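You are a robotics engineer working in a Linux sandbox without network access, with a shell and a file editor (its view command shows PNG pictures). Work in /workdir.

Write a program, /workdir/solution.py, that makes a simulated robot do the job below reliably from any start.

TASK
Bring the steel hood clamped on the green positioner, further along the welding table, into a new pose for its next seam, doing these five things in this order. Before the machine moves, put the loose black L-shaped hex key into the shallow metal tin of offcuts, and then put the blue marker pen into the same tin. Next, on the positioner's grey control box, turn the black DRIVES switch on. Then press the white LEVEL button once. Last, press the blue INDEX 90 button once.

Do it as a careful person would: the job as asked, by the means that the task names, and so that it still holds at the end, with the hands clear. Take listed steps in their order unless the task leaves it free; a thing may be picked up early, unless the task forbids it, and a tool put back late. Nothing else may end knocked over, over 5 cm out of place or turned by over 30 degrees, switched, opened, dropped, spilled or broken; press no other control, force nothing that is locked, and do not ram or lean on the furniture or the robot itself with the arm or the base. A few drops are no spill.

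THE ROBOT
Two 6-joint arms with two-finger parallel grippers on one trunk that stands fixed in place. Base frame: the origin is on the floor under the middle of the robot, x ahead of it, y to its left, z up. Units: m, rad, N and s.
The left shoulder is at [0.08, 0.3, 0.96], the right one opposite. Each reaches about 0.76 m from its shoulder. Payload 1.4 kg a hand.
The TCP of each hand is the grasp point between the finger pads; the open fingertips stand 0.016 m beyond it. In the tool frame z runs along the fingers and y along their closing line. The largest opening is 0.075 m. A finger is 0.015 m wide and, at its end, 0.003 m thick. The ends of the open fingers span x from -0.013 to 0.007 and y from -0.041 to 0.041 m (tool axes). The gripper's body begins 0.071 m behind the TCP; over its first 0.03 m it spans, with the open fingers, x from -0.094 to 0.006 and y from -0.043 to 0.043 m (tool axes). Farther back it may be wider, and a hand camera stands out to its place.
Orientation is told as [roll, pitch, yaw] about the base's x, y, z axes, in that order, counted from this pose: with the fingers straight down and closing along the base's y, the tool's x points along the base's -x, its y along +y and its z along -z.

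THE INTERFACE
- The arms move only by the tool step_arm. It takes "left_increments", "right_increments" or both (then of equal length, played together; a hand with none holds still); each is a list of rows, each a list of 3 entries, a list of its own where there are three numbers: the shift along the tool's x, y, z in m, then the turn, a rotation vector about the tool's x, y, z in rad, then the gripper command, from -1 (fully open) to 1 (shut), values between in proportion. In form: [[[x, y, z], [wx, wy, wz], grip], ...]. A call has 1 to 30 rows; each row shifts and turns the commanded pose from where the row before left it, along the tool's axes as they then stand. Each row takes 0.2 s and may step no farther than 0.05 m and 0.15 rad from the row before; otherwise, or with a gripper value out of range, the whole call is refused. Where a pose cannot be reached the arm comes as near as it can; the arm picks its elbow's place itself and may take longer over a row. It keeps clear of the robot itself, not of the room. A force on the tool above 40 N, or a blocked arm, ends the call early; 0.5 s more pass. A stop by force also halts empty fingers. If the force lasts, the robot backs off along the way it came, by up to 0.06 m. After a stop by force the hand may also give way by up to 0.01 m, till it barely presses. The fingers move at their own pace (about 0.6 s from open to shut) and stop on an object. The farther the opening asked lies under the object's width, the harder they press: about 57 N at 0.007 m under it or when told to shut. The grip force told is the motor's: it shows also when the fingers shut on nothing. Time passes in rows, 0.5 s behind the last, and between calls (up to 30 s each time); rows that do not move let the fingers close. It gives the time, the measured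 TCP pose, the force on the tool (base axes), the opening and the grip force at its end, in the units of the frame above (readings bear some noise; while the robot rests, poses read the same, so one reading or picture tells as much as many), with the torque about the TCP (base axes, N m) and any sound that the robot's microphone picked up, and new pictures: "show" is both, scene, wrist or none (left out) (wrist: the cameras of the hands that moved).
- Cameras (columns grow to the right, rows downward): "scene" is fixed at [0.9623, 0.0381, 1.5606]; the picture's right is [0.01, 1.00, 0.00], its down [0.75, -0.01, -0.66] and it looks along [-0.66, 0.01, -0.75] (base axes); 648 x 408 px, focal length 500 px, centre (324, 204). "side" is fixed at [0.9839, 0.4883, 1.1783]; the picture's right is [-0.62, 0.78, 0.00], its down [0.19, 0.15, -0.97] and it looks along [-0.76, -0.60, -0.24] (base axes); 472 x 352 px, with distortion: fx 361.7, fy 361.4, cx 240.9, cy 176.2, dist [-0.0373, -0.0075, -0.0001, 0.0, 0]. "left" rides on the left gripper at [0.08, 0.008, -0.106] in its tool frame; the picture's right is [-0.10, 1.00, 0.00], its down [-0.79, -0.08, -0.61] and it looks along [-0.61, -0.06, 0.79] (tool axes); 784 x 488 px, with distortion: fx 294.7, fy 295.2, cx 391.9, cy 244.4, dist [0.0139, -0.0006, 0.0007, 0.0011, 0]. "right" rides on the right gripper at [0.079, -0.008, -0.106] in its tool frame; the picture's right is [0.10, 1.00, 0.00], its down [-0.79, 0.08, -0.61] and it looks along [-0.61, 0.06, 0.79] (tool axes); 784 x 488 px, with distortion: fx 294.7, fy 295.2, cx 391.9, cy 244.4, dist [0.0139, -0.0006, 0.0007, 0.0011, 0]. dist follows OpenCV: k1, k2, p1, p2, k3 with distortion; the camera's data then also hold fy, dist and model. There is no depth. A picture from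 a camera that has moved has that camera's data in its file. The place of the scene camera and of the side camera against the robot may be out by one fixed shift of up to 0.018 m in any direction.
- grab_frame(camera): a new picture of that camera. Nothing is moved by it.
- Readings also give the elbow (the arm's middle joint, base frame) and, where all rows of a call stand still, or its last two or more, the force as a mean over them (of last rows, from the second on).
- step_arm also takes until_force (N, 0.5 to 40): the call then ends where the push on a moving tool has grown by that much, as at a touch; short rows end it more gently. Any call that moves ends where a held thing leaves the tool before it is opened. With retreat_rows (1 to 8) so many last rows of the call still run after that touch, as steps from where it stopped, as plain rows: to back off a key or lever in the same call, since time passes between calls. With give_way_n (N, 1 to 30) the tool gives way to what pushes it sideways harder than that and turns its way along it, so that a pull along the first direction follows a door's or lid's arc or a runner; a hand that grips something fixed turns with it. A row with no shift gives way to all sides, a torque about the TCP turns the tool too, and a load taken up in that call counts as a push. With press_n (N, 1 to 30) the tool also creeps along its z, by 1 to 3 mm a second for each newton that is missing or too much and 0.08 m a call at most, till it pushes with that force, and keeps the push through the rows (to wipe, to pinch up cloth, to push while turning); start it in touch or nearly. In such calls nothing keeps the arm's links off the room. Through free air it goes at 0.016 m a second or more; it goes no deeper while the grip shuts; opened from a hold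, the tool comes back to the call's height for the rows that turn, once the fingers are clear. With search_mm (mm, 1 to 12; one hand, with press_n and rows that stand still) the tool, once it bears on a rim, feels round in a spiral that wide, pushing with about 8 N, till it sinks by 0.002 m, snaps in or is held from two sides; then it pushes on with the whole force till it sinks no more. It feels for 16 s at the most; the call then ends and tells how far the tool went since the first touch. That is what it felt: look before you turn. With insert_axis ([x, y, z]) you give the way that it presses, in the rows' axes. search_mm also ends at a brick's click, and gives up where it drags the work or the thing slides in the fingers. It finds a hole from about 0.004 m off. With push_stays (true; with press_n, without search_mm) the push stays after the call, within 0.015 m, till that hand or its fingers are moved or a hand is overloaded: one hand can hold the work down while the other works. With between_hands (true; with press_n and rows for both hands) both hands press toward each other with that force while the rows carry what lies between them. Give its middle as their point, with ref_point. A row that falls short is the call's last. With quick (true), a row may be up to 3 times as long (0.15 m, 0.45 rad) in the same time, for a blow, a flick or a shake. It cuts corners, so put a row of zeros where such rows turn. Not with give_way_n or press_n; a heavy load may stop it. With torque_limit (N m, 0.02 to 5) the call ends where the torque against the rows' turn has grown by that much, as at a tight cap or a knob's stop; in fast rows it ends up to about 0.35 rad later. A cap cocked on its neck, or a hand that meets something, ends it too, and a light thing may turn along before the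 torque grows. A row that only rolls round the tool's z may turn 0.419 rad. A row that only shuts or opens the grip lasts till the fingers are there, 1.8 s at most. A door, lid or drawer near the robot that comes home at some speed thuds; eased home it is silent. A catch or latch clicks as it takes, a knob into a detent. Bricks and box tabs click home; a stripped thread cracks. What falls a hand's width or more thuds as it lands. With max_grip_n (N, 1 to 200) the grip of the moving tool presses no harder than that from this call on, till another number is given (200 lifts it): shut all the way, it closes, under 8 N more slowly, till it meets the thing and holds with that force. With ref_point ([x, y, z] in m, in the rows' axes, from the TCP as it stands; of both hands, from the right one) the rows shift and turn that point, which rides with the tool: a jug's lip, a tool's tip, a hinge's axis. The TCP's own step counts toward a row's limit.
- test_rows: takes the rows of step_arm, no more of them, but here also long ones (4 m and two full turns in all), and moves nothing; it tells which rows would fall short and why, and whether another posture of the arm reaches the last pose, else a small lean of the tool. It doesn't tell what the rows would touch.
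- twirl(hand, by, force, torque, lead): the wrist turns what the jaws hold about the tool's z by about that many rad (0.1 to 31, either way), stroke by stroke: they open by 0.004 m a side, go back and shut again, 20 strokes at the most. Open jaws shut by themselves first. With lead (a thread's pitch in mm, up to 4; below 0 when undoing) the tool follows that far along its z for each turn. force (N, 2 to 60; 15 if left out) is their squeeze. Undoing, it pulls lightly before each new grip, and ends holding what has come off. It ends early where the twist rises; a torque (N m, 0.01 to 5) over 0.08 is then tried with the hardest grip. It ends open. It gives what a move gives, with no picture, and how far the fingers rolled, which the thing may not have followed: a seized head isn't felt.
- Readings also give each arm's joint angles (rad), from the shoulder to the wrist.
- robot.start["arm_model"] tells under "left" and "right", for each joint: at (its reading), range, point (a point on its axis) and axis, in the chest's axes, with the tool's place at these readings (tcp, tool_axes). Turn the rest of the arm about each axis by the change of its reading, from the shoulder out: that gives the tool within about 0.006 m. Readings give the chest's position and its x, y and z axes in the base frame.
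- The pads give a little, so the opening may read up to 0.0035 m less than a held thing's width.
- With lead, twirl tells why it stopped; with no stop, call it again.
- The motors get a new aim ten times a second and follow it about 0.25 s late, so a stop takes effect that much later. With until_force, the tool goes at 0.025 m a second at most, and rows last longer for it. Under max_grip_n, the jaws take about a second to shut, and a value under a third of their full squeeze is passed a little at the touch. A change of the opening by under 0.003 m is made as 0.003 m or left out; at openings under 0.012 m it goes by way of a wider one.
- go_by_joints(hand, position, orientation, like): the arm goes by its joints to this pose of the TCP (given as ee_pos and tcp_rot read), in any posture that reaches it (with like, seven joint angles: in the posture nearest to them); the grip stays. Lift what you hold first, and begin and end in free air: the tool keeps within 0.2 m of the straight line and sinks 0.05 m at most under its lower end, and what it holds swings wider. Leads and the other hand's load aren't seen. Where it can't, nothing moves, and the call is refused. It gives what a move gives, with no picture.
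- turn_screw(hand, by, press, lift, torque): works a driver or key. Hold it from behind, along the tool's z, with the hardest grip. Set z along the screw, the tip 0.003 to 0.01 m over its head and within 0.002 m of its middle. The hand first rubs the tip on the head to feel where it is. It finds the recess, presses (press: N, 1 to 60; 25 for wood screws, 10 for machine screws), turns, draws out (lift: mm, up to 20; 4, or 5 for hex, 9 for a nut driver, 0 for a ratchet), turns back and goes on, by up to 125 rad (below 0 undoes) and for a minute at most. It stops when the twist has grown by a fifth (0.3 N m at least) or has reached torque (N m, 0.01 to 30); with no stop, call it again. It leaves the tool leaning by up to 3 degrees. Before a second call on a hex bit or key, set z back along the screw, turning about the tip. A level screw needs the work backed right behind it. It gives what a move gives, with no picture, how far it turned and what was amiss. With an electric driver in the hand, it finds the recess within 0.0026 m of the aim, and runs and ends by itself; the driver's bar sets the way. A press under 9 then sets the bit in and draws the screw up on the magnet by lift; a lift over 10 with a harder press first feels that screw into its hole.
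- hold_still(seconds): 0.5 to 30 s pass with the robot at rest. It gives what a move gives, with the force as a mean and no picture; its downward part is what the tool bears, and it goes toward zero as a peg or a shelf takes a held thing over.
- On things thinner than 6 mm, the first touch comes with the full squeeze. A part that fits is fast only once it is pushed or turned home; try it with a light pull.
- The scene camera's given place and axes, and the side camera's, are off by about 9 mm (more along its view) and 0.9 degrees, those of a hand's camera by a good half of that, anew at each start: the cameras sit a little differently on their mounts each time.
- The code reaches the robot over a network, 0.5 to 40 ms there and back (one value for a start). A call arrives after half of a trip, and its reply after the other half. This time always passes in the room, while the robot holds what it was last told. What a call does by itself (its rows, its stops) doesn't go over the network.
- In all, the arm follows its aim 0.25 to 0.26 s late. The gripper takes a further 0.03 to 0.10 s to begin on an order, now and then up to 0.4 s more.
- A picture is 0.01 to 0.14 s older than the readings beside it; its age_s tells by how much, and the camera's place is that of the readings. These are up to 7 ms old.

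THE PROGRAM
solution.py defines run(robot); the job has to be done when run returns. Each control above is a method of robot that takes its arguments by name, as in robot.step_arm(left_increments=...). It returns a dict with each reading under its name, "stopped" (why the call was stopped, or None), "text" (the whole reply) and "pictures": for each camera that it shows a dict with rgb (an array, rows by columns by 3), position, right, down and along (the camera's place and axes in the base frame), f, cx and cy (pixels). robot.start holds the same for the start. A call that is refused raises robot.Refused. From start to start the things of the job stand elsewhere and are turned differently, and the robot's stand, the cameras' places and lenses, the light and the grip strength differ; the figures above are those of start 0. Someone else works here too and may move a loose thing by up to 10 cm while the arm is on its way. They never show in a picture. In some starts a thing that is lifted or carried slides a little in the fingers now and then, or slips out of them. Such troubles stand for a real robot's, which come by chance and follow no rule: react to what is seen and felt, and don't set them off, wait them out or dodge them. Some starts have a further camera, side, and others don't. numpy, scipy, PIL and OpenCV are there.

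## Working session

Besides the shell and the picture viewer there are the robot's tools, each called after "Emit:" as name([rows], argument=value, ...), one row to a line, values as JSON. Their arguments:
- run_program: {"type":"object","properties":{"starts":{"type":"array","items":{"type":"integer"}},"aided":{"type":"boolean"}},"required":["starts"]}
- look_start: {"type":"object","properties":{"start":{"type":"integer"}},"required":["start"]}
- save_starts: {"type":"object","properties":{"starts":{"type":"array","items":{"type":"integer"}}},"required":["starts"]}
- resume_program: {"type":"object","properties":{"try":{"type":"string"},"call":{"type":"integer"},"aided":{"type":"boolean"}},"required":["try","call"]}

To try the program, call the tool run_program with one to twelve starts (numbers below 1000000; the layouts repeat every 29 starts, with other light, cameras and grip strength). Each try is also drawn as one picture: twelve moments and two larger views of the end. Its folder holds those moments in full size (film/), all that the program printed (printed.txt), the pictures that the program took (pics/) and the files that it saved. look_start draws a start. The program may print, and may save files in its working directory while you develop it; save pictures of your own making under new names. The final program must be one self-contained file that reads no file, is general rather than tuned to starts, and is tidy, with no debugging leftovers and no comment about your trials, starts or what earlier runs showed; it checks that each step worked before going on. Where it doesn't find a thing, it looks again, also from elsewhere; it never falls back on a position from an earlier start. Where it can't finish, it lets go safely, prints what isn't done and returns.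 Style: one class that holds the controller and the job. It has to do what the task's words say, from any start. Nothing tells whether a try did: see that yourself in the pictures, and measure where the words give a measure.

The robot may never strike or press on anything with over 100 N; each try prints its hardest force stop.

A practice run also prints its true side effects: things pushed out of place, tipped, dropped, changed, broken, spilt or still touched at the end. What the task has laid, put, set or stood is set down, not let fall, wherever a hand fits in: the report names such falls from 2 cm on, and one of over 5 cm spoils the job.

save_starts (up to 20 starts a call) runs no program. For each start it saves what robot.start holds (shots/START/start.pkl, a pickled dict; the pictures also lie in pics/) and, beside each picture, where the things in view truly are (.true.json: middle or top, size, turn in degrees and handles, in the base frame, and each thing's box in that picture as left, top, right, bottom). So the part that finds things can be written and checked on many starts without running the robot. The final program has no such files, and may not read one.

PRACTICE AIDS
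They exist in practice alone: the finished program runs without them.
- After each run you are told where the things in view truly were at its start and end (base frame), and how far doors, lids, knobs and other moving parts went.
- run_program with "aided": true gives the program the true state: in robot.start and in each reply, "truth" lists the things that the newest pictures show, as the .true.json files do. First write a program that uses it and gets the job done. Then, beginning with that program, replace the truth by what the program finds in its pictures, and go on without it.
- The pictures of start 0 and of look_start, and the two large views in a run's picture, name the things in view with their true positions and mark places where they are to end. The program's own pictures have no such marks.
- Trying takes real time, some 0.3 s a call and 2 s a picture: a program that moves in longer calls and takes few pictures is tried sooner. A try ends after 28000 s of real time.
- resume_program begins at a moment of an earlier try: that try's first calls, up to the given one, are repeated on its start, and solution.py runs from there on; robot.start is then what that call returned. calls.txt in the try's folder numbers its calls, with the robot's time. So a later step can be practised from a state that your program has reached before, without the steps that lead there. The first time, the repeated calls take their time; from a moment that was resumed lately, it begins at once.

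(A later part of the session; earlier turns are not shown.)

Emit:
run_program(starts=[0], aided=true)

```text
start 0: the program ran to its end; ended at 78 s after 109 calls; force stops 0; side effects: none; picture: runs/008_start0/film.png
truly, at the start (base frame, m): hex key middle [0.342, -0.185, 0.802], turned -116.0 degrees; offcut tin middle [0.333, 0.056, 0.822], turned -3.0 degrees; marker pen middle [0.439, 0.252, 0.809], turned -3.0 degrees; drives switch middle [0.676, 0.014, 0.875], turned to 0.0 degrees (shut 0.0, open 90.0); LEVEL button middle [0.596, 0.023, 0.871], slid to -0.0 (shut 0.0, open 0.004); INDEX 90 button middle [0.596, -0.07, 0.871], slid to -0.0 (shut 0.0, open 0.004); TURN button middle [0.596, -0.207, 0.871], slid to -0.0 (shut 0.0, open 0.004); pliers middle [0.602, 0.383, 0.808], turned 12.0 degrees; steel offcut middle [0.36, 0.078, 0.807], turned 21.0 degrees; TILT - button middle [0.596, -0.163, 0.871], slid to -0.0 (shut 0.0, open 0.004); steel offcut middle [0.305, 0.076, 0.807], turned -12.0 degrees; TILT + button middle [0.596, -0.116, 0.871], slid to -0.0 (shut 0.0, open 0.004); steel offcut middle [0.361, 0.036, 0.807], turned -23.0 degrees; steel offcut middle [0.306, 0.034, 0.807], turned -10.0 degrees; red emergency stop button middle [0.687, -0.192, 0.893], slid to 0.0 (shut 0.0, open 0.008); WELD POS button middle [0.596, -0.023, 0.871], slid to -0.0 (shut 0.0, open 0.004)
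truly, at the end (base frame, m): hex key middle [0.342, -0.185, 0.802], turned -116.0 degrees; offcut tin middle [0.333, 0.056, 0.822], turned -3.0 degrees; marker pen middle [0.439, 0.252, 0.809], turned -3.0 degrees; drives switch middle [0.676, 0.014, 0.875], turned to 49.3 degrees (shut 0.0, open 90.0); LEVEL button middle [0.596, 0.023, 0.871], slid to -0.0 (shut 0.0, open 0.004); INDEX 90 button middle [0.596, -0.07, 0.871], slid to -0.0 (shut 0.0, open 0.004); pliers middle [0.602, 0.383, 0.808], turned 12.0 degrees; steel offcut middle [0.305, 0.076, 0.807], turned -12.0 degrees; steel offcut middle [0.36, 0.078, 0.807], turned 21.0 degrees; TURN button middle [0.596, -0.207, 0.871], slid to -0.0 (shut 0.0, open 0.004); steel offcut middle [0.306, 0.034, 0.807], turned -10.0 degrees; steel offcut middle [0.361, 0.036, 0.807], turned -23.0 degrees; TILT - button middle [0.596, -0.163, 0.871], slid to -0.0 (shut 0.0, open 0.004)
truly, parts that move: drives switch turns from 0 (shut) to 90 (open) degrees: 0 at the start, 0 to 49.3 on the way, 49.3 at the end; LEVEL button slides from 0 (shut) to 4 (open) mm: -0 at the start, -0 to -0 on the way, -0 at the end; INDEX 90 button slides from 0 (shut) to 4 (open) mm: -0 at the start, -0 to -0 on the way, -0 at the end; TURN button slides from 0 (shut) to 4 (open) mm: -0 at the start, -0 to -0 on the way, -0 at the end; TILT - button slides from 0 (shut) to 4 (open) mm: -0 at the start, -0 to -0 on the way, -0 at the end; TILT + button slides from 0 (shut) to 4 (open) mm: -0 at the start, -0 to -0 on the way, -0 at the end; red emergency stop button slides from 0 (shut) to 8 (open) mm: 0 at the start, 0 to 0 on the way, 0 at the end; WELD POS button slides from 0 (shut) to 4 (open) mm: -0 at the start, -0 to -0 on the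 way, -0 at the end
```

```bash
cd /workdir; cat runs/008_start0/trace.txt | sed 's/  */ /g' | tail -n +6
```

```text
right [ 0. 48. -90.] 1.6156840542543192
hover tip [ 0.2 -34.2 52.3] False [ 0.2 -34.2 52.3] cmd-read [-0.1 -0.5 -8.4] F [-8.9, -2.9, -0.6] 0.0 []
low tip [ -4.2 -31.7 28.5] True [ -3.2 -25.5 26.4] cmd-read [-1. 1.9 -9.2] F [7.8, 2.5, 1.8] 0.0 []
start tip [ -3.2 -30. 13.7] False [ -3.2 -30. 13.7] cmd-read [-0.3 -1.4 7. ] F [9.3, 3.1, -0.6] 0.0 []
start tip [ -2.6 -25.1 12.5] False [ -2.6 -25.1 12.5] cmd-read [ 1.3 -1.4 -6.9] F [-2.7, -1.1, 0.4] 0.0 []
start tip [ -3.3 -17.6 13.8] False [ -3.3 -17.6 13.8] cmd-read [-0.7 1.3 -7.6] F [5.8, 2.0, 1.2] 0.0 []
0 [ -2.4 -11.2 12.5] lag [17. 19. -9. 0. 13. 7.] Ft -2.0 [-13.7 -7.6 0.4] [0.03, -0.08, 0.03] 0.5 []
1 [ -2.5 -10.8 12.7] lag [ 18. 13. 7. -14. 28. 4.] Ft -2.4 [-6.1 -5. 1.4] [-0.02, -0.02, 0.04] 0.6 []
2 [ -2.6 -10.3 13.4] lag [ 19. 10. 17. -20. 39. 1.] Ft -2.4 [7.3 0.3 1.9] [-0.02, 0.1, 0.01] 0.5 []
3 [-2. -9.9 12.1] lag [22. 10. 4. 5. 45. 1.] Ft -3.3 [9. 0. 2.] [-0.07, 0.07, -0.05] 0.6 []
4 [-2.3 -9.8 12.2] lag [ 25. 12. -10. 29. 49. -4.] Ft -2.0 [11.8 2.5 0.6] [-0.06, 0.08, -0.14] 1.4 []
5 [-2.5 -9.3 12.2] lag [ 27. 13. -22. 50. 55. -8.] Ft -3.4 [ 8. -0.5 -0.4] [0.04, -0.05, -0.01] 1.6 []
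6 [-8.2 -5.9 11.3] lag [ 27. 11. -20. 38. 38. -9.] Ft -3.6 [-0.3 -4. -0.3] [-0.03, -0.14, -0.09] 25.1 []
7 [-10.3 -4. 11.6] lag [ 24. 11. -15. 23. 30. -7.] Ft -1.7 [ 2.3 -0.9 -0.8] [-0.01, -0.08, 0.01] 42.0 []
8 [-10.1 -4.2 11.4] lag [ 22. 8. -10. 11. 18. -3.] Ft -2.2 [ 0.8 -2.1 1. ] [0.0, 0.01, -0.05] 42.3 []
9 [-10.3 -4.2 11.7] lag [19. 8. -5. -5. 14. -0.] Ft -2.4 [ 1. -2.2 0.9] [0.03, 0.02, -0.03] 44.9 []
10 [-10.1 -4.1 11.9] lag [ 16. 7. 1. -20. 11. 4.] Ft -1.8 [5.9 0.5 1.3] [-0.09, 0.09, -0.01] 46.2 []
11 [-9.7 -4. 11.4] lag [ 12. 9. -4. -20. 8. 8.] Ft -1.1 [5.1 0.9 0.1] [-0.03, 0.12, -0.02] 48.7 []
12 [-9.3 -4.2 11.2] lag [ 9. 8. -5. -25. 7. 8.] Ft -1.2 [-1.7 -2. 1.3] [-0.08, 0.12, 0.02] 48.7 []
13 [-8.7 -4.3 11.2] lag [ 6. 7. -3. -31. 5. 6.] Ft -0.9 [-7.1 -3.8 -0.6] [0.03, 0.07, 0.07] 48.7 []
14 [-8.3 -4.6 11.5] lag [ 3. 5. 0. -37. 4. 8.] Ft 0.1 [-4.1 -1.6 0.6] [-0.06, 0.12, -0.02] 48.7 []
15 [-7.9 -5.4 11.8] lag [ 1. 5. -1. -39. 3. 10.] Ft -0.0 [-4.6 -1.9 -0.4] [-0.09, 0.06, 0.0] 48.7 []
16 [-6.9 -6.2 12.2] lag [ 1. 5. -1. -40. 3. 8.] Ft 0.1 [-2.8 -1. 0.1] [-0.1, 0.09, -0.01] 48.8 []
17 [-4.9 -5.5 12.1] lag [ 0. 5. -14. -13. 2. 8.] Ft -0.4 [-10.1 -4.5 -0.3] [0.0, -0.07, 0.06] 49.3 []
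18 [-4.2 -6.4 14.9] lag [ 1. 6. -16. -4. 2. 7.] Ft -0.4 [-3.2 -1.7 -0.3] [-0.05, -0.06, 0.04] 49.3 []
19 [-4.4 -6.3 14.7] lag [ 1. 5. -16. 4. -2. 6.] Ft -0.8 [-5.2 -2.9 -0.8] [-0.08, -0.07, 0.02] 49.3 []
20 [-4. -5.7 17.2] lag [ 1. 3. -0. -3. -2. 6.] Ft -0.2 [-7.5 -3.2 -0.2] [0.08, -0.09, 0.0] 49.3 []
21 [-3.9 -5.9 17.3] lag [ 0. 4. 5. -0. -1. 4.] Ft 0.4 [ 4.3 2.2 -0.2] [0.0, 0.03, 0.11] 49.3 []
22 [-6.4 -6.3 11.2] lag [ -0. 5. -11. 15. -3. 3.] Ft -0.2 [ 1.5 0.4 -1.1] [0.0, -0.01, -0.01] 49.3 []
23 [-5.9 -7.6 11. ] lag [ 1. 5. -18. 22. -4. 2.] Ft 0.4 [-7.9 -2.7 -0.8] [0.01, -0.09, 0.0] 49.3 []
24 [-6.7 -8.1 11.9] lag [ 2. 4. -11. 8. -3. 2.] Ft -0.6 [ 5.5 1.6 -1.5] [-0.05, 0.08, -0.01] 49.3 []
25 [-7.6 -7.3 11.9] lag [ 0. 5. -13. 2. 0. 1.] Ft 0.1 [3. 1.3 0.2] [0.04, 0.08, 0.03] 49.3 []
26 [-6.5 -8.4 12. ] lag [ 2. 5. -12. -3. 0. -1.] Ft -0.0 [-3.9 -1.6 1.3] [-0.09, 0.07, 0.01] 49.3 []
27 [-6.3 -6.6 14. ] lag [ 1. 5. -5. -11. 1. 2.] Ft -0.2 [-6.7 -2.9 -0.4] [-0.04, 0.07, -0.09] 49.3 []
28 [-5. -6.3 15.6] lag [ 0. 4. 1. -10. 1. 2.] Ft 0.5 [1.3 1.1 1.2] [-0.04, 0.01, -0.01] 49.3 []
29 [-4.5 -6.4 15.1] lag [ 1. 5. -0. -1. 1. 2.] Ft 0.0 [3.9 1.6 0.6] [-0.01, 0.03, -0.01] 49.3 []
30 [-4.5 -6.6 14.9] lag [ 1. 5. -1. 5. 1. 2.] Ft -0.2 [3.7 1.3 0.4] [-0.02, 0.01, -0.01] 49.3 []
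31 [-6.1 -7.6 10.9] lag [ 1. 5. -9. 11. 2. 4.] Ft -0.0 [-8.5 -3.4 -1.1] [-0.01, -0.11, 0.01] 49.3 []
32 [-6.4 -7.1 11.6] lag [ 0. 6. -13. 13. 4. 5.] Ft 0.5 [-4.1 -1.1 -1.6] [-0.02, -0.08, -0.01] 49.3 []
33 [-6.4 -8.2 11.2] lag [ 2. 5. -12. 9. 3. 6.] Ft -0.5 [-12.3 -5.4 -1.6] [0.03, -0.13, -0.03] 49.3 []
34 [-5.9 -6.5 14.3] lag [ 1. 4. -6. 4. 2. 4.] Ft 0.4 [ 0.8 0.8 -0.5] [-0.04, 0.02, 0.02] 49.3 []
35 [-5.8 -6.8 14.1] lag [ 1. 3. 1. -3. 3. 3.] Ft -0.2 [-0.8 -0.5 0.9] [-0.05, -0.01, 0.02] 49.3 []
36 [-5.8 -6.9 13.7] lag [ 1. 3. 1. -3. 2. 1.] Ft -0.7 [5.3 1.4 0.6] [-0.09, 0.01, -0.01] 49.3 []
37 [-5.8 -7. 13.4] lag [ 2. 3. 2. -4. 2. -0.] Ft 1.5 [-1.8 0.9 0.1] [-0.05, 0.01, 0.02] 49.3 []
38 [-6. -7. 12.9] lag [ 2. 3. 2. -3. 3. 3.] Ft -1.4 [ 0.9 -1.2 -0.3] [-0.01, 0.04, -0.05] 49.3 []
39 [-6.8 -6. 13.1] lag [-0. 4. -0. -3. 2. 5.] Ft -0.6 [9.2 3.1 0.5] [-0.04, 0.04, 0.02] 49.3 []
relaxed tip [-7. -6. 12.1] False [-7. -6. 12.1] cmd-read [-0.4 1.3 -6.7] F [0.3, -0.2, 1.0] 49.3 []
up tip [-7.6 -5.7 63. ] True [-7.9 -4.9 62.3] cmd-read [ 1. 1.4 13.5] F [-3.5, -0.9, -3.1] 49.3 []
```

```bash
cd /workdir; ls; ls dev dev/src; cat dev/mk.sh; cat dev/src/a_geometry.py
```

```text
__pycache__
dev
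pics
runs
shots
solution.py
start0
dev:
V.pkl
V2.pkl
ba.py
ba2.py
cal.py
common.py
exp_base.py
exp_lib.py
fing.py
keep.pkl
kin.py
knobv.py
lag.py
lag2.py
lag3.py
m0.png
m1.png
m2.png
mk.sh
o1.txt
o2.txt
objv.py
reach.py
src
stiff.py
t1.py
t2.py
t3.py
t4.py
t5.py
t6.py
t7.py
tv.py
z.png
z2.png

dev/src:
a_geometry.py
b_vision.py
c_control.py
e_knob.py
e_knob2.py
x_debug.py
#!/bin/bash
cd /workdir/dev/src; cat a_geometry.py b_vision.py c_control.py "$@" > /workdir/solution.py; python -m py_compile /workdir/solution.py
"""Puts the hex key and the marker into the offcut tin, then switches on, levels and indexes the positioner.

The arms are soft, and their readings are off by millimetres and degrees. One Kalman filter therefore holds the
joint offsets, the camera mounts and the places of the things. It is updated by fitting each thing's outline to the
edges in a picture. Moves are planned in that corrected frame and closed on the readings.
"""
from itertools import product
from types import SimpleNamespace as Record

import cv2
import numpy as np
from numpy.linalg import inv, norm
from scipy.spatial.transform import Rotation

X, Y, Z = np.eye(3)
SIDES = ('left', 'right')

# ---------------------------------------------------------------------------------------------------- frames


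def unit(vector):
    return vector / (norm(vector, axis=-1, keepdims=True) + 1e-12)


def turn(vector):
    """Rotation matrix of a rotation vector."""
    return cv2.Rodrigues(np.asarray(vector, float))[0]


def turn_vector(rotation):
    return Rotation.from_matrix(rotation).as_rotvec()


def frame(position=(0, 0, 0), rotation=np.eye(3)):
    pose = np.eye(4)
    pose[:3, :3], pose[:3, 3] = rotation, position
    return pose


def nudged(pose, change):
    """The pose shifted by change[:3] and turned about its own origin by change[3:], in its parent's axes."""
    return frame(pose[:3, 3] + change[:3], turn(change[3:]) @ pose[:3, :3])


def raised(poses, height):
    poses = poses.copy()
    poses[..., 2, 3] += height
    return poses


def carried(poses, points):
    """Points given in a frame (or in each of several), in that frame's parent."""
    return points @ np.swapaxes(poses[..., :3, :3], -1, -2) + poses[..., None, :3, 3]


# ---------------------------------------------------------------------------------------------------- the arms

HINGES = np.array([Z, Y, Y, Y, Z, X])
TOOL_ON_FLANGE = np.array([-Z, Y, X]).T
FINGERS_DOWN = np.diag([-1.0, 1.0, -1.0])
FRICTION_LAG = np.array([0.003, 0.012, 0.005, 0.002, 0.003, 0.005])
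WIDEST = 0.075
TIP = 0.016


def make_arm(side, start):
    """Link lengths and joint ranges from the robot's own arm model."""
    model, joints = start['arm_model'][side], [0, 1, 3, 4, 5, 6]
    points = np.array(model['point'])[joints] + start['chest position']
    axes = unit(np.array(model['axis'])[joints])
    tool = frame(np.add(model['tcp'], start['chest position']), np.array(model['tool_axes']).T)
    wrist = points[5] + axes[5] * ((points[4] - points[5]) @ axes[5])
    base = np.r_[points[0, :2], points[1, 2]]
    links = norm(np.diff([base, *points[1:4], wrist], axis=0), axis=1)
    arm = Record(side=side, base=base, links=np.r_[links, 0, 0], wrist=(wrist - tool[:3, 3]) @ tool[:3, :3],
                 opening=WIDEST, load=None, offsets=np.zeros(6), rising=np.ones(6, int),
                 lead=np.array([-FRICTION_LAG, FRICTION_LAG]))
    angles = joints_for(arm, tool)
    signs = np.sign((axes * np.array([Z, Y, Y, Y, X, -Z])).sum(1))
    travel = np.array(model['range'])[joints] - np.array(model['at'])[joints, None]
    arm.limits = np.sort(angles[:, None] + signs[:, None] * travel)
    return arm


def tool_pose(arm, joints):
    position, rotation = arm.base, np.eye(3)
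    for hinge, angle, link in zip(HINGES, joints, arm.links):
        rotation = rotation @ turn(hinge * angle)
        position = position + link * rotation[:, 0]
    rotation = rotation @ TOOL_ON_FLANGE
    return frame(position - rotation @ arm.wrist, rotation)


def joints_for(arm, poses):
    """Joint angles for one tool pose or many; beyond reach the elbow comes out straight."""
    offset, upper, fore, last = arm.links[:4]
    tool_x, tool_y, tool_z = (poses[..., :3, axis] for axis in range(3))
    wrist = poses[..., :3, 3] + poses[..., :3, :3] @ arm.wrist - arm.base
    azimuth = np.arctan2(wrist[..., 1], wrist[..., 0])
    cos, sin = np.cos(azimuth), np.sin(azimuth)
    dip = np.arctan2(-tool_z[..., 2], tool_z[..., 0] * cos + tool_z[..., 1] * sin)
    swing = np.arcsin(np.clip(tool_z[..., 1] * cos - tool_z[..., 0] * sin, -1, 1))
    up = np.stack([np.sin(dip) * cos, np.sin(dip) * sin, np.cos(dip)], -1)
    roll = np.arctan2((tool_y * up).sum(-1), -(tool_x * up).sum(-1))
    out = norm(wrist[..., :2], axis=-1) - offset - last * np.cos(dip)
    rise = wrist[..., 2] + last * np.sin(dip)
    elbow = np.arccos(np.clip((out ** 2 + rise ** 2 - upper ** 2 - fore ** 2) / (2 * upper * fore), -1, 1))
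    shoulder = -np.arctan2(rise, out) - np.arctan2(fore * np.sin(elbow), upper + fore * np.cos(elbow))
    return np.stack([azimuth, shoulder, elbow, dip - shoulder - elbow, swing, roll], -1)


def joint_room(arm, poses):
    """Radians to spare before the nearest joint limit, counting a nearly straight elbow as one."""
    joints = joints_for(arm, poses) - arm.offsets
    room = np.minimum(joints - arm.limits[:, 0], arm.limits[:, 1] - joints).min(-1)
    return np.minimum(room, joints[..., 2] - 0.3)


def attitude(azimuth, tilt, roll):
    """Fingers tilted from straight down toward an azimuth, and rolled about themselves."""
    return turn(azimuth * Z) @ turn(-tilt * Y) @ turn(roll * Z) @ FINGERS_DOWN


def hand_parts(opening):
    """Points over the two fingers, the gripper's body and the camera, in the tool frame."""
    depths = np.array([0, 0.005, 0.01, 0.016, 0.023, 0.03, 0.038, 0.046, 0.055, 0.065, 0.075])
    thickness = np.interp(depths, [0, 0.02, 0.04, 0.055], [0.003, 0.007, 0.016, 0.028])
    flare = np.interp(depths, [0, 0.01, 0.035, 0.06], [-0.006, -0.015, -0.034, -0.058])
    finger = np.array([[x, opening / 2 + y, TIP - depth] for depth, thick, back in zip(depths, thickness, flare)
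                       for x, y in [(0.006, 0), (0.006, thick), (back / 2, 0.8 * thick), (back, 0.003), (back, 0)]])
    body = np.array([[x, y, min(z, -0.071) if x < -0.06 else z] for x, y, z in
                     product(np.linspace(-0.094, 0.008, 6), np.linspace(-0.05, 0.05, 6), (-0.058, -0.1))])
    camera = np.array(list(product((0.06, 0.08, 0.1), (-0.028, 0, 0.028), (-0.088, -0.13))))
    return finger, finger * [1, -1, 1], body, camera
```

```bash
cd /workdir; cat dev/src/b_vision.py
```

```text
# ---------------------------------------------------------------------------------------------------- outlines
# An outline is a table of edge samples as seen from an eye point: position, tangent, colour channel, part number.
# The channel rises toward tangent x line of sight, which is to the left of the tangent when seen from above.

GREY, BLUE = 0, 1
TABLE = 0.80
KEY_AXIS = np.array([[-0.0475, -0.0155, 0], [0.036, -0.0155, 0], [0.0424, -0.0129, 0], [0.045, -0.0065, 0],
                     [0.045, 0.018, 0]])
KEY_RADIUS = 0.0027
MARKER_HALF, MARKER_RADIUS = 0.0675, 0.0087
TIN_HALF = np.array([0.0687, 0.0487])
LEVEL_BUTTON, INDEX_BUTTON = np.array([-0.08, 0.009, 0.013]), np.array([-0.08, -0.084, 0.013])
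KNOB_TOP = 0.026


def stroke(points, channel, part):
    middles = (points[1:] + points[:-1]) / 2
    return np.c_[middles, unit(np.diff(points, axis=0)), np.tile([channel, part], (len(middles), 1))]


def rod(eye, start, end, radius, channel, part, count):
    """Both flanks of a round rod: a bright one, or a dark one if the radius is negative."""
    axis = np.linspace(start, end, count + 1)
    across = radius * unit(np.cross(axis[-1] - axis[0], axis[0] - eye))
    return np.r_[stroke(axis - across, channel, part), stroke((axis + across)[::-1], channel, part + 1)]


def band(eye, centre, outward, radius, channel, part, is_end=False):
    """Where a bright (or dark) stretch of a rod stops: its near arc, or the far arc of an end that faces the eye."""
    across = unit(np.cross(outward, centre - eye))
    near = np.cross(outward, across) * (-1 if is_end and outward @ (eye - centre) > 0 else 1)
    angles = np.linspace(-0.8, 0.8, 7)[:, None] * np.sign(radius)
    return stroke(centre + abs(radius) * (np.cos(angles) * near + np.sin(angles) * across), channel, part)


def circle(centre, radius, count):
    angles = np.linspace(0, 2 * np.pi, count + 1)[:, None]
    return centre + radius * (np.cos(angles) * X + np.sin(angles) * Y)


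def dark_oblong(x0, x1, y0, y1, parts, count):
    corners = np.array([[x0, y0, 0], [x0, y1, 0], [x1, y1, 0], [x1, y0, 0], [x0, y0, 0]])
    return np.vstack([stroke(np.linspace(a, b, count + 3)[1:-1], GREY, part)
                      for a, b, part in zip(corners, corners[1:], parts)])


def key_outline(eye):
    ends = [band(eye, KEY_AXIS[0], -X, -0.002, GREY, 4, True), band(eye, KEY_AXIS[4], Y, -0.002, GREY, 5, True)]
    pieces = [rod(eye, a, b, -KEY_RADIUS, GREY, part, count)
              for a, b, part, count in zip(KEY_AXIS, KEY_AXIS[1:], (0, 2, 2, 2), (22, 2, 2, 12))]
    return np.vstack(pieces + ends)


def marker_outline(eye):
    return np.vstack([rod(eye, 0.024 * X, 0.063 * X, MARKER_RADIUS, BLUE, 0, 12),
                      rod(eye, -0.054 * X, 0.016 * X, 0.0084, GREY, 2, 14),
                      rod(eye, -0.066 * X, -0.059 * X, 0.0079, BLUE, 4, 3),
                      band(eye, -MARKER_HALF * X, -X, 0.0075, BLUE, 4, True),
                      band(eye, -0.0575 * X, X, 0.0083, BLUE, 5),
                      band(eye, -0.0575 * X, -X, 0.0083, GREY, 5),
                      band(eye, 0.019 * X, X, 0.0084, GREY, 6),
                      band(eye, 0.0215 * X, -X, MARKER_RADIUS, BLUE, 6),
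                      band(eye, MARKER_HALF * X, X, 0.0075, BLUE, 7, True)])


def tin_outline(eye):
    corners = np.array([[1, 1], [-1, 1], [-1, -1], [1, -1], [1, 1]]) * TIN_HALF @ np.eye(2, 3)
    return np.vstack([rod(eye, a + 0.008 * unit(b - a), b - 0.008 * unit(b - a), 0.00095, GREY, 2 * side, 16)
                      for side, (a, b) in enumerate(zip(corners, corners[1:]))])


def panel_outline(eye):
    """The control box's plate, display, stop ring and coloured buttons, about the foot of the switch."""
    def button(y):
        points = circle(np.array([-0.08, y, 0.011]), 0.0106, 20)
        points[(points - [-0.08, y, 0])[:, :2] @ (eye[:2] - [-0.08, y]) > 0, 2] = 0.008
        return points
    return np.vstack([dark_oblong(-0.1256, 0.0529, -0.2424, 0.0355, (0, 1, 2, 3), 30),
                      dark_oblong(-0.0139, 0.0255, -0.1508, -0.0513, (4, 4, 4, 4), 8),
                      stroke(circle(np.array([0.0071, -0.2009, 0.0007]), 0.0321, 30)[::-1], BLUE, 5),
                      stroke(button(INDEX_BUTTON[1]), BLUE, 6), stroke(button(-0.221)[::-1], BLUE, 7),
                      stroke(button(-0.0373), BLUE, 8)])


def fingers_outline(eye):
    """The edges of the wide open fingers in the tool frame."""
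    outer = np.c_[np.full(5, 0.0065), [0.0033, 0.0052, 0.0067, 0.0114, 0.0178], [0.012, 0.002, -0.008, -0.021, -0.036]]
    inner = np.c_[[-0.0318, -0.0221, -0.0153, -0.0069], np.zeros(4), [-0.021, -0.006, 0.004, 0.013]]
    tip = np.c_[np.full(2, 0.0055), [0, 0.0012], np.full(2, 0.0167)]
    strokes = []
    for finger, sign in enumerate((1, -1)):
        for part, line in enumerate((inner, tip, outer)):
            for a, b in zip(line, line[1:]):
                points = (np.linspace(a, b, 6) + WIDEST / 2 * Y) * [1, sign, 1]
                strokes.append(stroke(points[::sign], GREY, 3 * finger + part))
    return np.vstack(strokes)


def attitudes(yaws, rolls=(0,)):
    return [turn(yaw * Z) @ turn(roll * X) for yaw, roll in product(np.radians(yaws), np.radians(rolls))]


# level: height of the outline's origin; pitch: grid of the coarse search; match: share of edges that must be found.
THINGS = {
    'panel': Record(outline=panel_outline, level=0.862, pitch=0.004, match=0.6, attitudes=attitudes(range(-12, 13, 3))),
    'tin': Record(outline=tin_outline, level=0.8445, pitch=0.002, match=0.55, attitudes=attitudes(range(0, 180, 3))),
    'key': Record(outline=key_outline, level=0.8025, pitch=0.002, match=0.6,
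                  attitudes=attitudes(range(0, 360, 6), (0, 180))),
    'marker': Record(outline=marker_outline, level=0.809, pitch=0.003, match=0.55,
                     attitudes=attitudes(range(0, 360, 6))),
    'fingers': Record(outline=fingers_outline, match=0.6),
}

# ---------------------------------------------------------------------------------------------------- pictures


def make_view(camera, picture):
    rgb = cv2.GaussianBlur(picture['rgb'].astype(np.float32), (0, 0), 0.7)
    rgb *= np.median(rgb.mean(2, keepdims=True) / (rgb + 1), axis=(0, 1))
    grey = rgb.mean(2)
    rotation = Rotation.from_matrix(np.array([picture['right'], picture['down'], picture['along']]).T).as_matrix()
    return Record(camera=camera, rgb=rgb, given=frame(picture['position'], rotation), arm=None,
                  channels=np.dstack([grey, rgb[..., 2] - rgb[..., 0]]), brightness=cv2.blur(grey, (11, 11)) + 15,
                  focal=np.array([picture['f'], picture.get('fy', picture['f'])]),
                  centre=np.array([picture['cx'], picture['cy']]), distortion=picture.get('dist', np.zeros(5)),
                  clear=np.pad(np.ones(np.subtract(grey.shape, 6), np.float32), 3))


def pixels(view, points):
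    """Picture coordinates of points in the camera's frame; those far off its axis land outside the picture."""
    k1, k2, p1, p2, _ = view.distortion
    x, y = np.clip(points[..., :2] / np.maximum(points[..., 2:], 1e-3), -1.6, 1.6).reshape(-1, 2).T
    square = x * x + y * y
    scale = 1 + k1 * square + k2 * square ** 2 + 2 * (p1 * y + p2 * x)
    bent = np.stack([x * scale + p2 * square, y * scale + p1 * square], -1)
    return (bent * view.focal + view.centre).reshape(points.shape[:-1] + (2,))


def sample(image, places):
    places = np.ascontiguousarray(places, np.float32)
    return cv2.remap(image, places.reshape(len(places), -1, 2), None, cv2.INTER_LINEAR).reshape(
        places.shape[:-1] + image.shape[2:])


def without(view, *bodies):
    """The view with convex bodies (each as points in the camera's frame) masked out."""
    clear = view.clear.copy()
    for points in bodies:
        if (points[:, 2] > 0.01).any():
            hull = cv2.convexHull(pixels(view, points[points[:, 2] > 0.01]).round().astype(np.int32))
            cv2.polylines(cv2.fillConvexPoly(clear, hull, 0), [hull], True, 0, 4)
    return Record(**{**vars(view), 'clear': clear})


def block(x0, x1, y0, y1, z0, z1):
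    return np.array(list(product(np.linspace(x0, x1, 5), np.linspace(y0, y1, 5), (z0, z1))))


def trace_edges(view, relative, edges, reach, masked):
    """Looks across each edge sample, up to reach pixels either way, for the step that it stands for."""
    points = carried(relative, edges[:, :3])
    expected = pixels(view, points)
    along = unit(pixels(view, points + 1e-4 * edges[:, 3:6] @ relative[:3, :3].T) - expected)
    normals = along[:, ::-1] * [1, -1]
    offsets = np.arange(-reach - 1, reach + 1.1, 0.5)
    rows = np.arange(len(edges))
    profiles = sample(view.channels, expected[:, None] + offsets[:, None] * normals[:, None])
    profiles = profiles[rows, :, edges[:, 6].astype(int)] / (sample(view.brightness, expected)[:, None] + 1)
    rise, offsets = profiles[:, 2:] - profiles[:, :-2], offsets[1:-1]
    crest = rise[:, 1:-1] >= np.maximum(rise[:, :-2], rise[:, 2:])
    best = (crest * rise[:, 1:-1] * np.exp(-0.5 * (offsets[1:-1] / reach) ** 2)).argmax(1) + 1
    before, peak, after = (rise[rows, best + step] for step in (-1, 0, 1))
    shift = offsets[best] + np.clip(0.25 * (before - after) / np.minimum(before - 2 * peak + after, -1e-6), -0.5, 0.5)
    hits = expected + shift[:, None] * normals
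    seen = (sample(view.clear, expected) > 0.99) | (not masked)
    found = seen & (peak > 0.045) & crest[rows, best - 1]
    return Record(hits=hits, normals=normals, seen=seen, shift=shift,
                  found=found & ((sample(view.clear, hits) > 0.99) | (not masked)))


def propose(view, camera_pose, thing, area, level, count):
    """Likely poses of a thing lying at a level within an area (x0, x1, y0, y1), by matching edge directions."""
    edges = thing.outline(10 * Z)
    half = int(norm(edges[:, :2], axis=1).max() / thing.pitch) + 2
    corner = np.array([area[0], area[2]])
    size = np.array([area[1] - area[0], area[3] - area[2]]) // thing.pitch + 2 * half + 1
    grid = corner + (np.mgrid[:2 * size[0], :2 * size[1]].transpose(1, 2, 0) / 2 - 0.25 - half) * thing.pitch
    places = pixels(view, carried(inv(camera_pose), np.dstack([grid, np.full(grid.shape[:2], level)])))
    channels, clear, brightness = (cv2.resize(sample(image, places), None, fx=0.5, fy=0.5, interpolation=cv2.INTER_AREA)
                                   for image in (view.channels, view.clear, view.brightness))
    slopes = np.stack(np.gradient(cv2.GaussianBlur(channels, (0, 0), 0.6), axis=(0, 1)), -1)
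    slopes /= norm(slopes, axis=-1, keepdims=True) + 0.04 * brightness[..., None, None] + 1e-3
    used = int(edges[:, 6].max()) + 1
    field = slopes[:, :, :used].reshape(*clear.shape, -1) * (cv2.erode(clear, np.ones((3, 3))) > 0.99)[..., None]
    best = which = None
    for number, rotation in enumerate(thing.attitudes):
        edges = thing.outline(10 * Z @ rotation)
        cells = (edges[:, :3] @ rotation.T)[:, :2] / thing.pitch + half
        rising = np.cross(edges[:, 3:6] @ rotation.T, -Z)[:, :2]
        kernel = np.zeros((2 * half + 1, 2 * half + 1, used, 2), np.float32)
        for step in product((0, 1), (0, 1)):
            cell = cells.astype(int) + step
            np.add.at(kernel, (*cell.T, edges[:, 6].astype(int)), rising * (1 - abs(cells - cell)).prod(1)[:, None])
        score = cv2.matchTemplate(field, kernel.reshape(*kernel.shape[:2], -1), cv2.TM_CCORR) / len(edges)
        best, which = (score, np.zeros(score.shape, int)) if best is None else (np.maximum(best, score), which)
        which[score >= best] = number
    peaks = np.argwhere((best >= cv2.dilate(best, np.ones((11, 11)))) & (best > 0.08))
    peaks = peaks[np.argsort(-best[tuple(peaks.T)])[:count]]
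    return [frame([*(corner + peak * thing.pitch), level], thing.attitudes[which[tuple(peak)]]) for peak in peaks]


# ---------------------------------------------------------------------------------------------------- the belief
# The state holds six joint offsets and a camera mount error for each arm, a pose error for each fixed camera and a
# pose change for each thing. A thing's pose is relative to the base, or to the tool while a hand holds it.

SIZES = {'left': 12, 'right': 12, 'scene': 6, 'side': 6, **dict.fromkeys(THINGS, 6)}
SLOTS = {name: np.arange(end - size, end) for (name, size), end in zip(SIZES.items(), np.cumsum(list(SIZES.values())))}
ARM_DOUBT = [0.03] * 6 + [0.005] * 3 + [0.008] * 3
FIXED_CAMERA_DOUBT = [0.012] * 3 + [0.015] * 3
POSTURE_DOUBT = 0.0025
LYING_DOUBT = [0.03, 0.03, 0.0005, 0.003, 0.003, 0.15]
TUMBLED_DOUBT = [0.02, 0.02, 0.008, 0.15, 0.15, 0.15]
HELD_DOUBT = [0.012, 0.001, 0.005, 0.03, 0.2, 0.03]
MOUNTS = {'left': (0.0795, 0.0078, -0.106), 'right': (0.0795, -0.0078, -0.106)}
WIDE_SEARCH, NEAR_SEARCH = (22, 16, 11, 8, 5, 3, 2, 2), (5, 4, 3, 2, 2)


def first_belief():
    doubts = ARM_DOUBT * 2 + FIXED_CAMERA_DOUBT * 2 + LYING_DOUBT * len(THINGS)
    return Record(mean=np.zeros(len(doubts)), spread=np.diag(np.square(doubts)), poses={}, held=set())


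def supposing(belief, name, pose, doubt, held=False):
    """A copy of the belief in which a thing is put at a pose, and all that was known of it is forgotten."""
    slot, mean, spread = SLOTS[name], belief.mean.copy(), belief.spread.copy()
    mean[slot] = spread[slot] = spread[:, slot] = 0
    spread[slot, slot] = np.square(doubt)
    return Record(mean=mean, spread=spread, poses={**belief.poses, name: pose},
                  held=belief.held | {name} if held else belief.held - {name})


def thing_pose(belief, name, state=None):
    return nudged(belief.poses[name], (belief.mean if state is None else state)[SLOTS[name]])


def camera_pose(view, state, in_tool=False):
    errors = state[SLOTS[view.camera]]
    mount = nudged(view.given, errors[-6:])
    return mount if in_tool or view.arm is None else tool_pose(view.arm, view.joints + errors[:6]) @ mount


def fit_outline(belief, view, name, reaches):
    """Iterated Kalman update from one thing's edges. Gives the new belief and how well the outline matched."""
    used = np.r_[SLOTS[view.camera], SLOTS[name]]
    prior = belief.spread[np.ix_(used, used)]
    stiffness, change, masked = inv(prior), np.zeros(len(used)), name != 'fingers'

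    def relative(change):
        state = belief.mean.copy()
        state[used] += change
        return inv(camera_pose(view, state, name in belief.held)) @ thing_pose(belief, name, state)

    for reach in reaches:
        edges = THINGS[name].outline(inv(relative(change))[:3, 3])
        trace = trace_edges(view, relative(change), edges, reach, masked)
        if trace.found.sum() < 12:
            return belief, Record(seen=trace.seen.mean(), match=0, strain=0)
        poses = np.array([relative(change + step) for step in 1e-5 * np.eye(len(used) + 1, len(used), -1)])
        misses = ((pixels(view, carried(poses, edges[:, :3])) - trace.hits) * trace.normals).sum(-1)[:, trace.found]
        miss, slope, step = misses[0], (misses[1:] - misses[0]).T / 1e-5, np.zeros(len(used))
        for _ in range(4):
            weights = 1 / (1 + ((miss + slope @ step) / (0.15 + reach / 4)) ** 2) / max(1.2, reach / 3) ** 2
            information = stiffness + slope.T @ (weights[:, None] * slope)
            step = -np.linalg.solve(information, slope.T @ (weights * miss) + stiffness @ change)
        change = change + step
    trace = trace_edges(view, relative(change), edges, 3, masked)
    good, parts = trace.found & (abs(trace.shift) < 1.1), edges[:, 7].astype(int)
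    counts = np.bincount(parts, trace.seen)
    shares = np.sort(np.bincount(parts, good)[counts >= 4] / counts[counts >= 4])
    match = (good.sum() / max(counts.sum(), 1) + shares[:len(shares) // 3 + 1].mean()) / 2 if len(shares) else 0
    gain = belief.spread[:, used] @ stiffness
    spread = belief.spread - gain @ (prior - inv(information)) @ gain.T
    fitted = Record(mean=belief.mean + gain @ change, spread=(spread + spread.T) / 2, poses=belief.poses,
                    held=belief.held)
    return fitted, Record(seen=trace.seen.mean(), match=match, strain=np.sqrt(change @ stiffness @ change))


def hand_view(belief, arm, picture):
    """A hand camera's picture, with the hand itself masked out."""
    view = make_view(arm.side, picture)
    view.arm, view.joints = arm, arm.joints
    view.given = frame(MOUNTS[arm.side], (inv(tool_pose(arm, arm.joints)) @ view.given)[:3, :3])
    to_camera = inv(camera_pose(view, belief.mean, in_tool=True))
    left, right, body, _ = hand_parts(arm.width)
    return without(view, *(carried(to_camera, part) for part in (left[:30], left[25:], right[:30], right[25:], body)))


def uncluttered(belief, view, names):
    """The view with the named things masked out where they are believed to stand."""
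    bodies = {'panel': block(-0.13, 0.057, -0.247, 0.04, 0, 0), 'tin': block(-0.07, 0.07, -0.05, 0.05, -0.044, 0)}
    to_camera = inv(camera_pose(view, belief.mean))
    return without(view, *(carried(to_camera @ thing_pose(belief, name), bodies[name])
                           for name in names if name in belief.poses))
```

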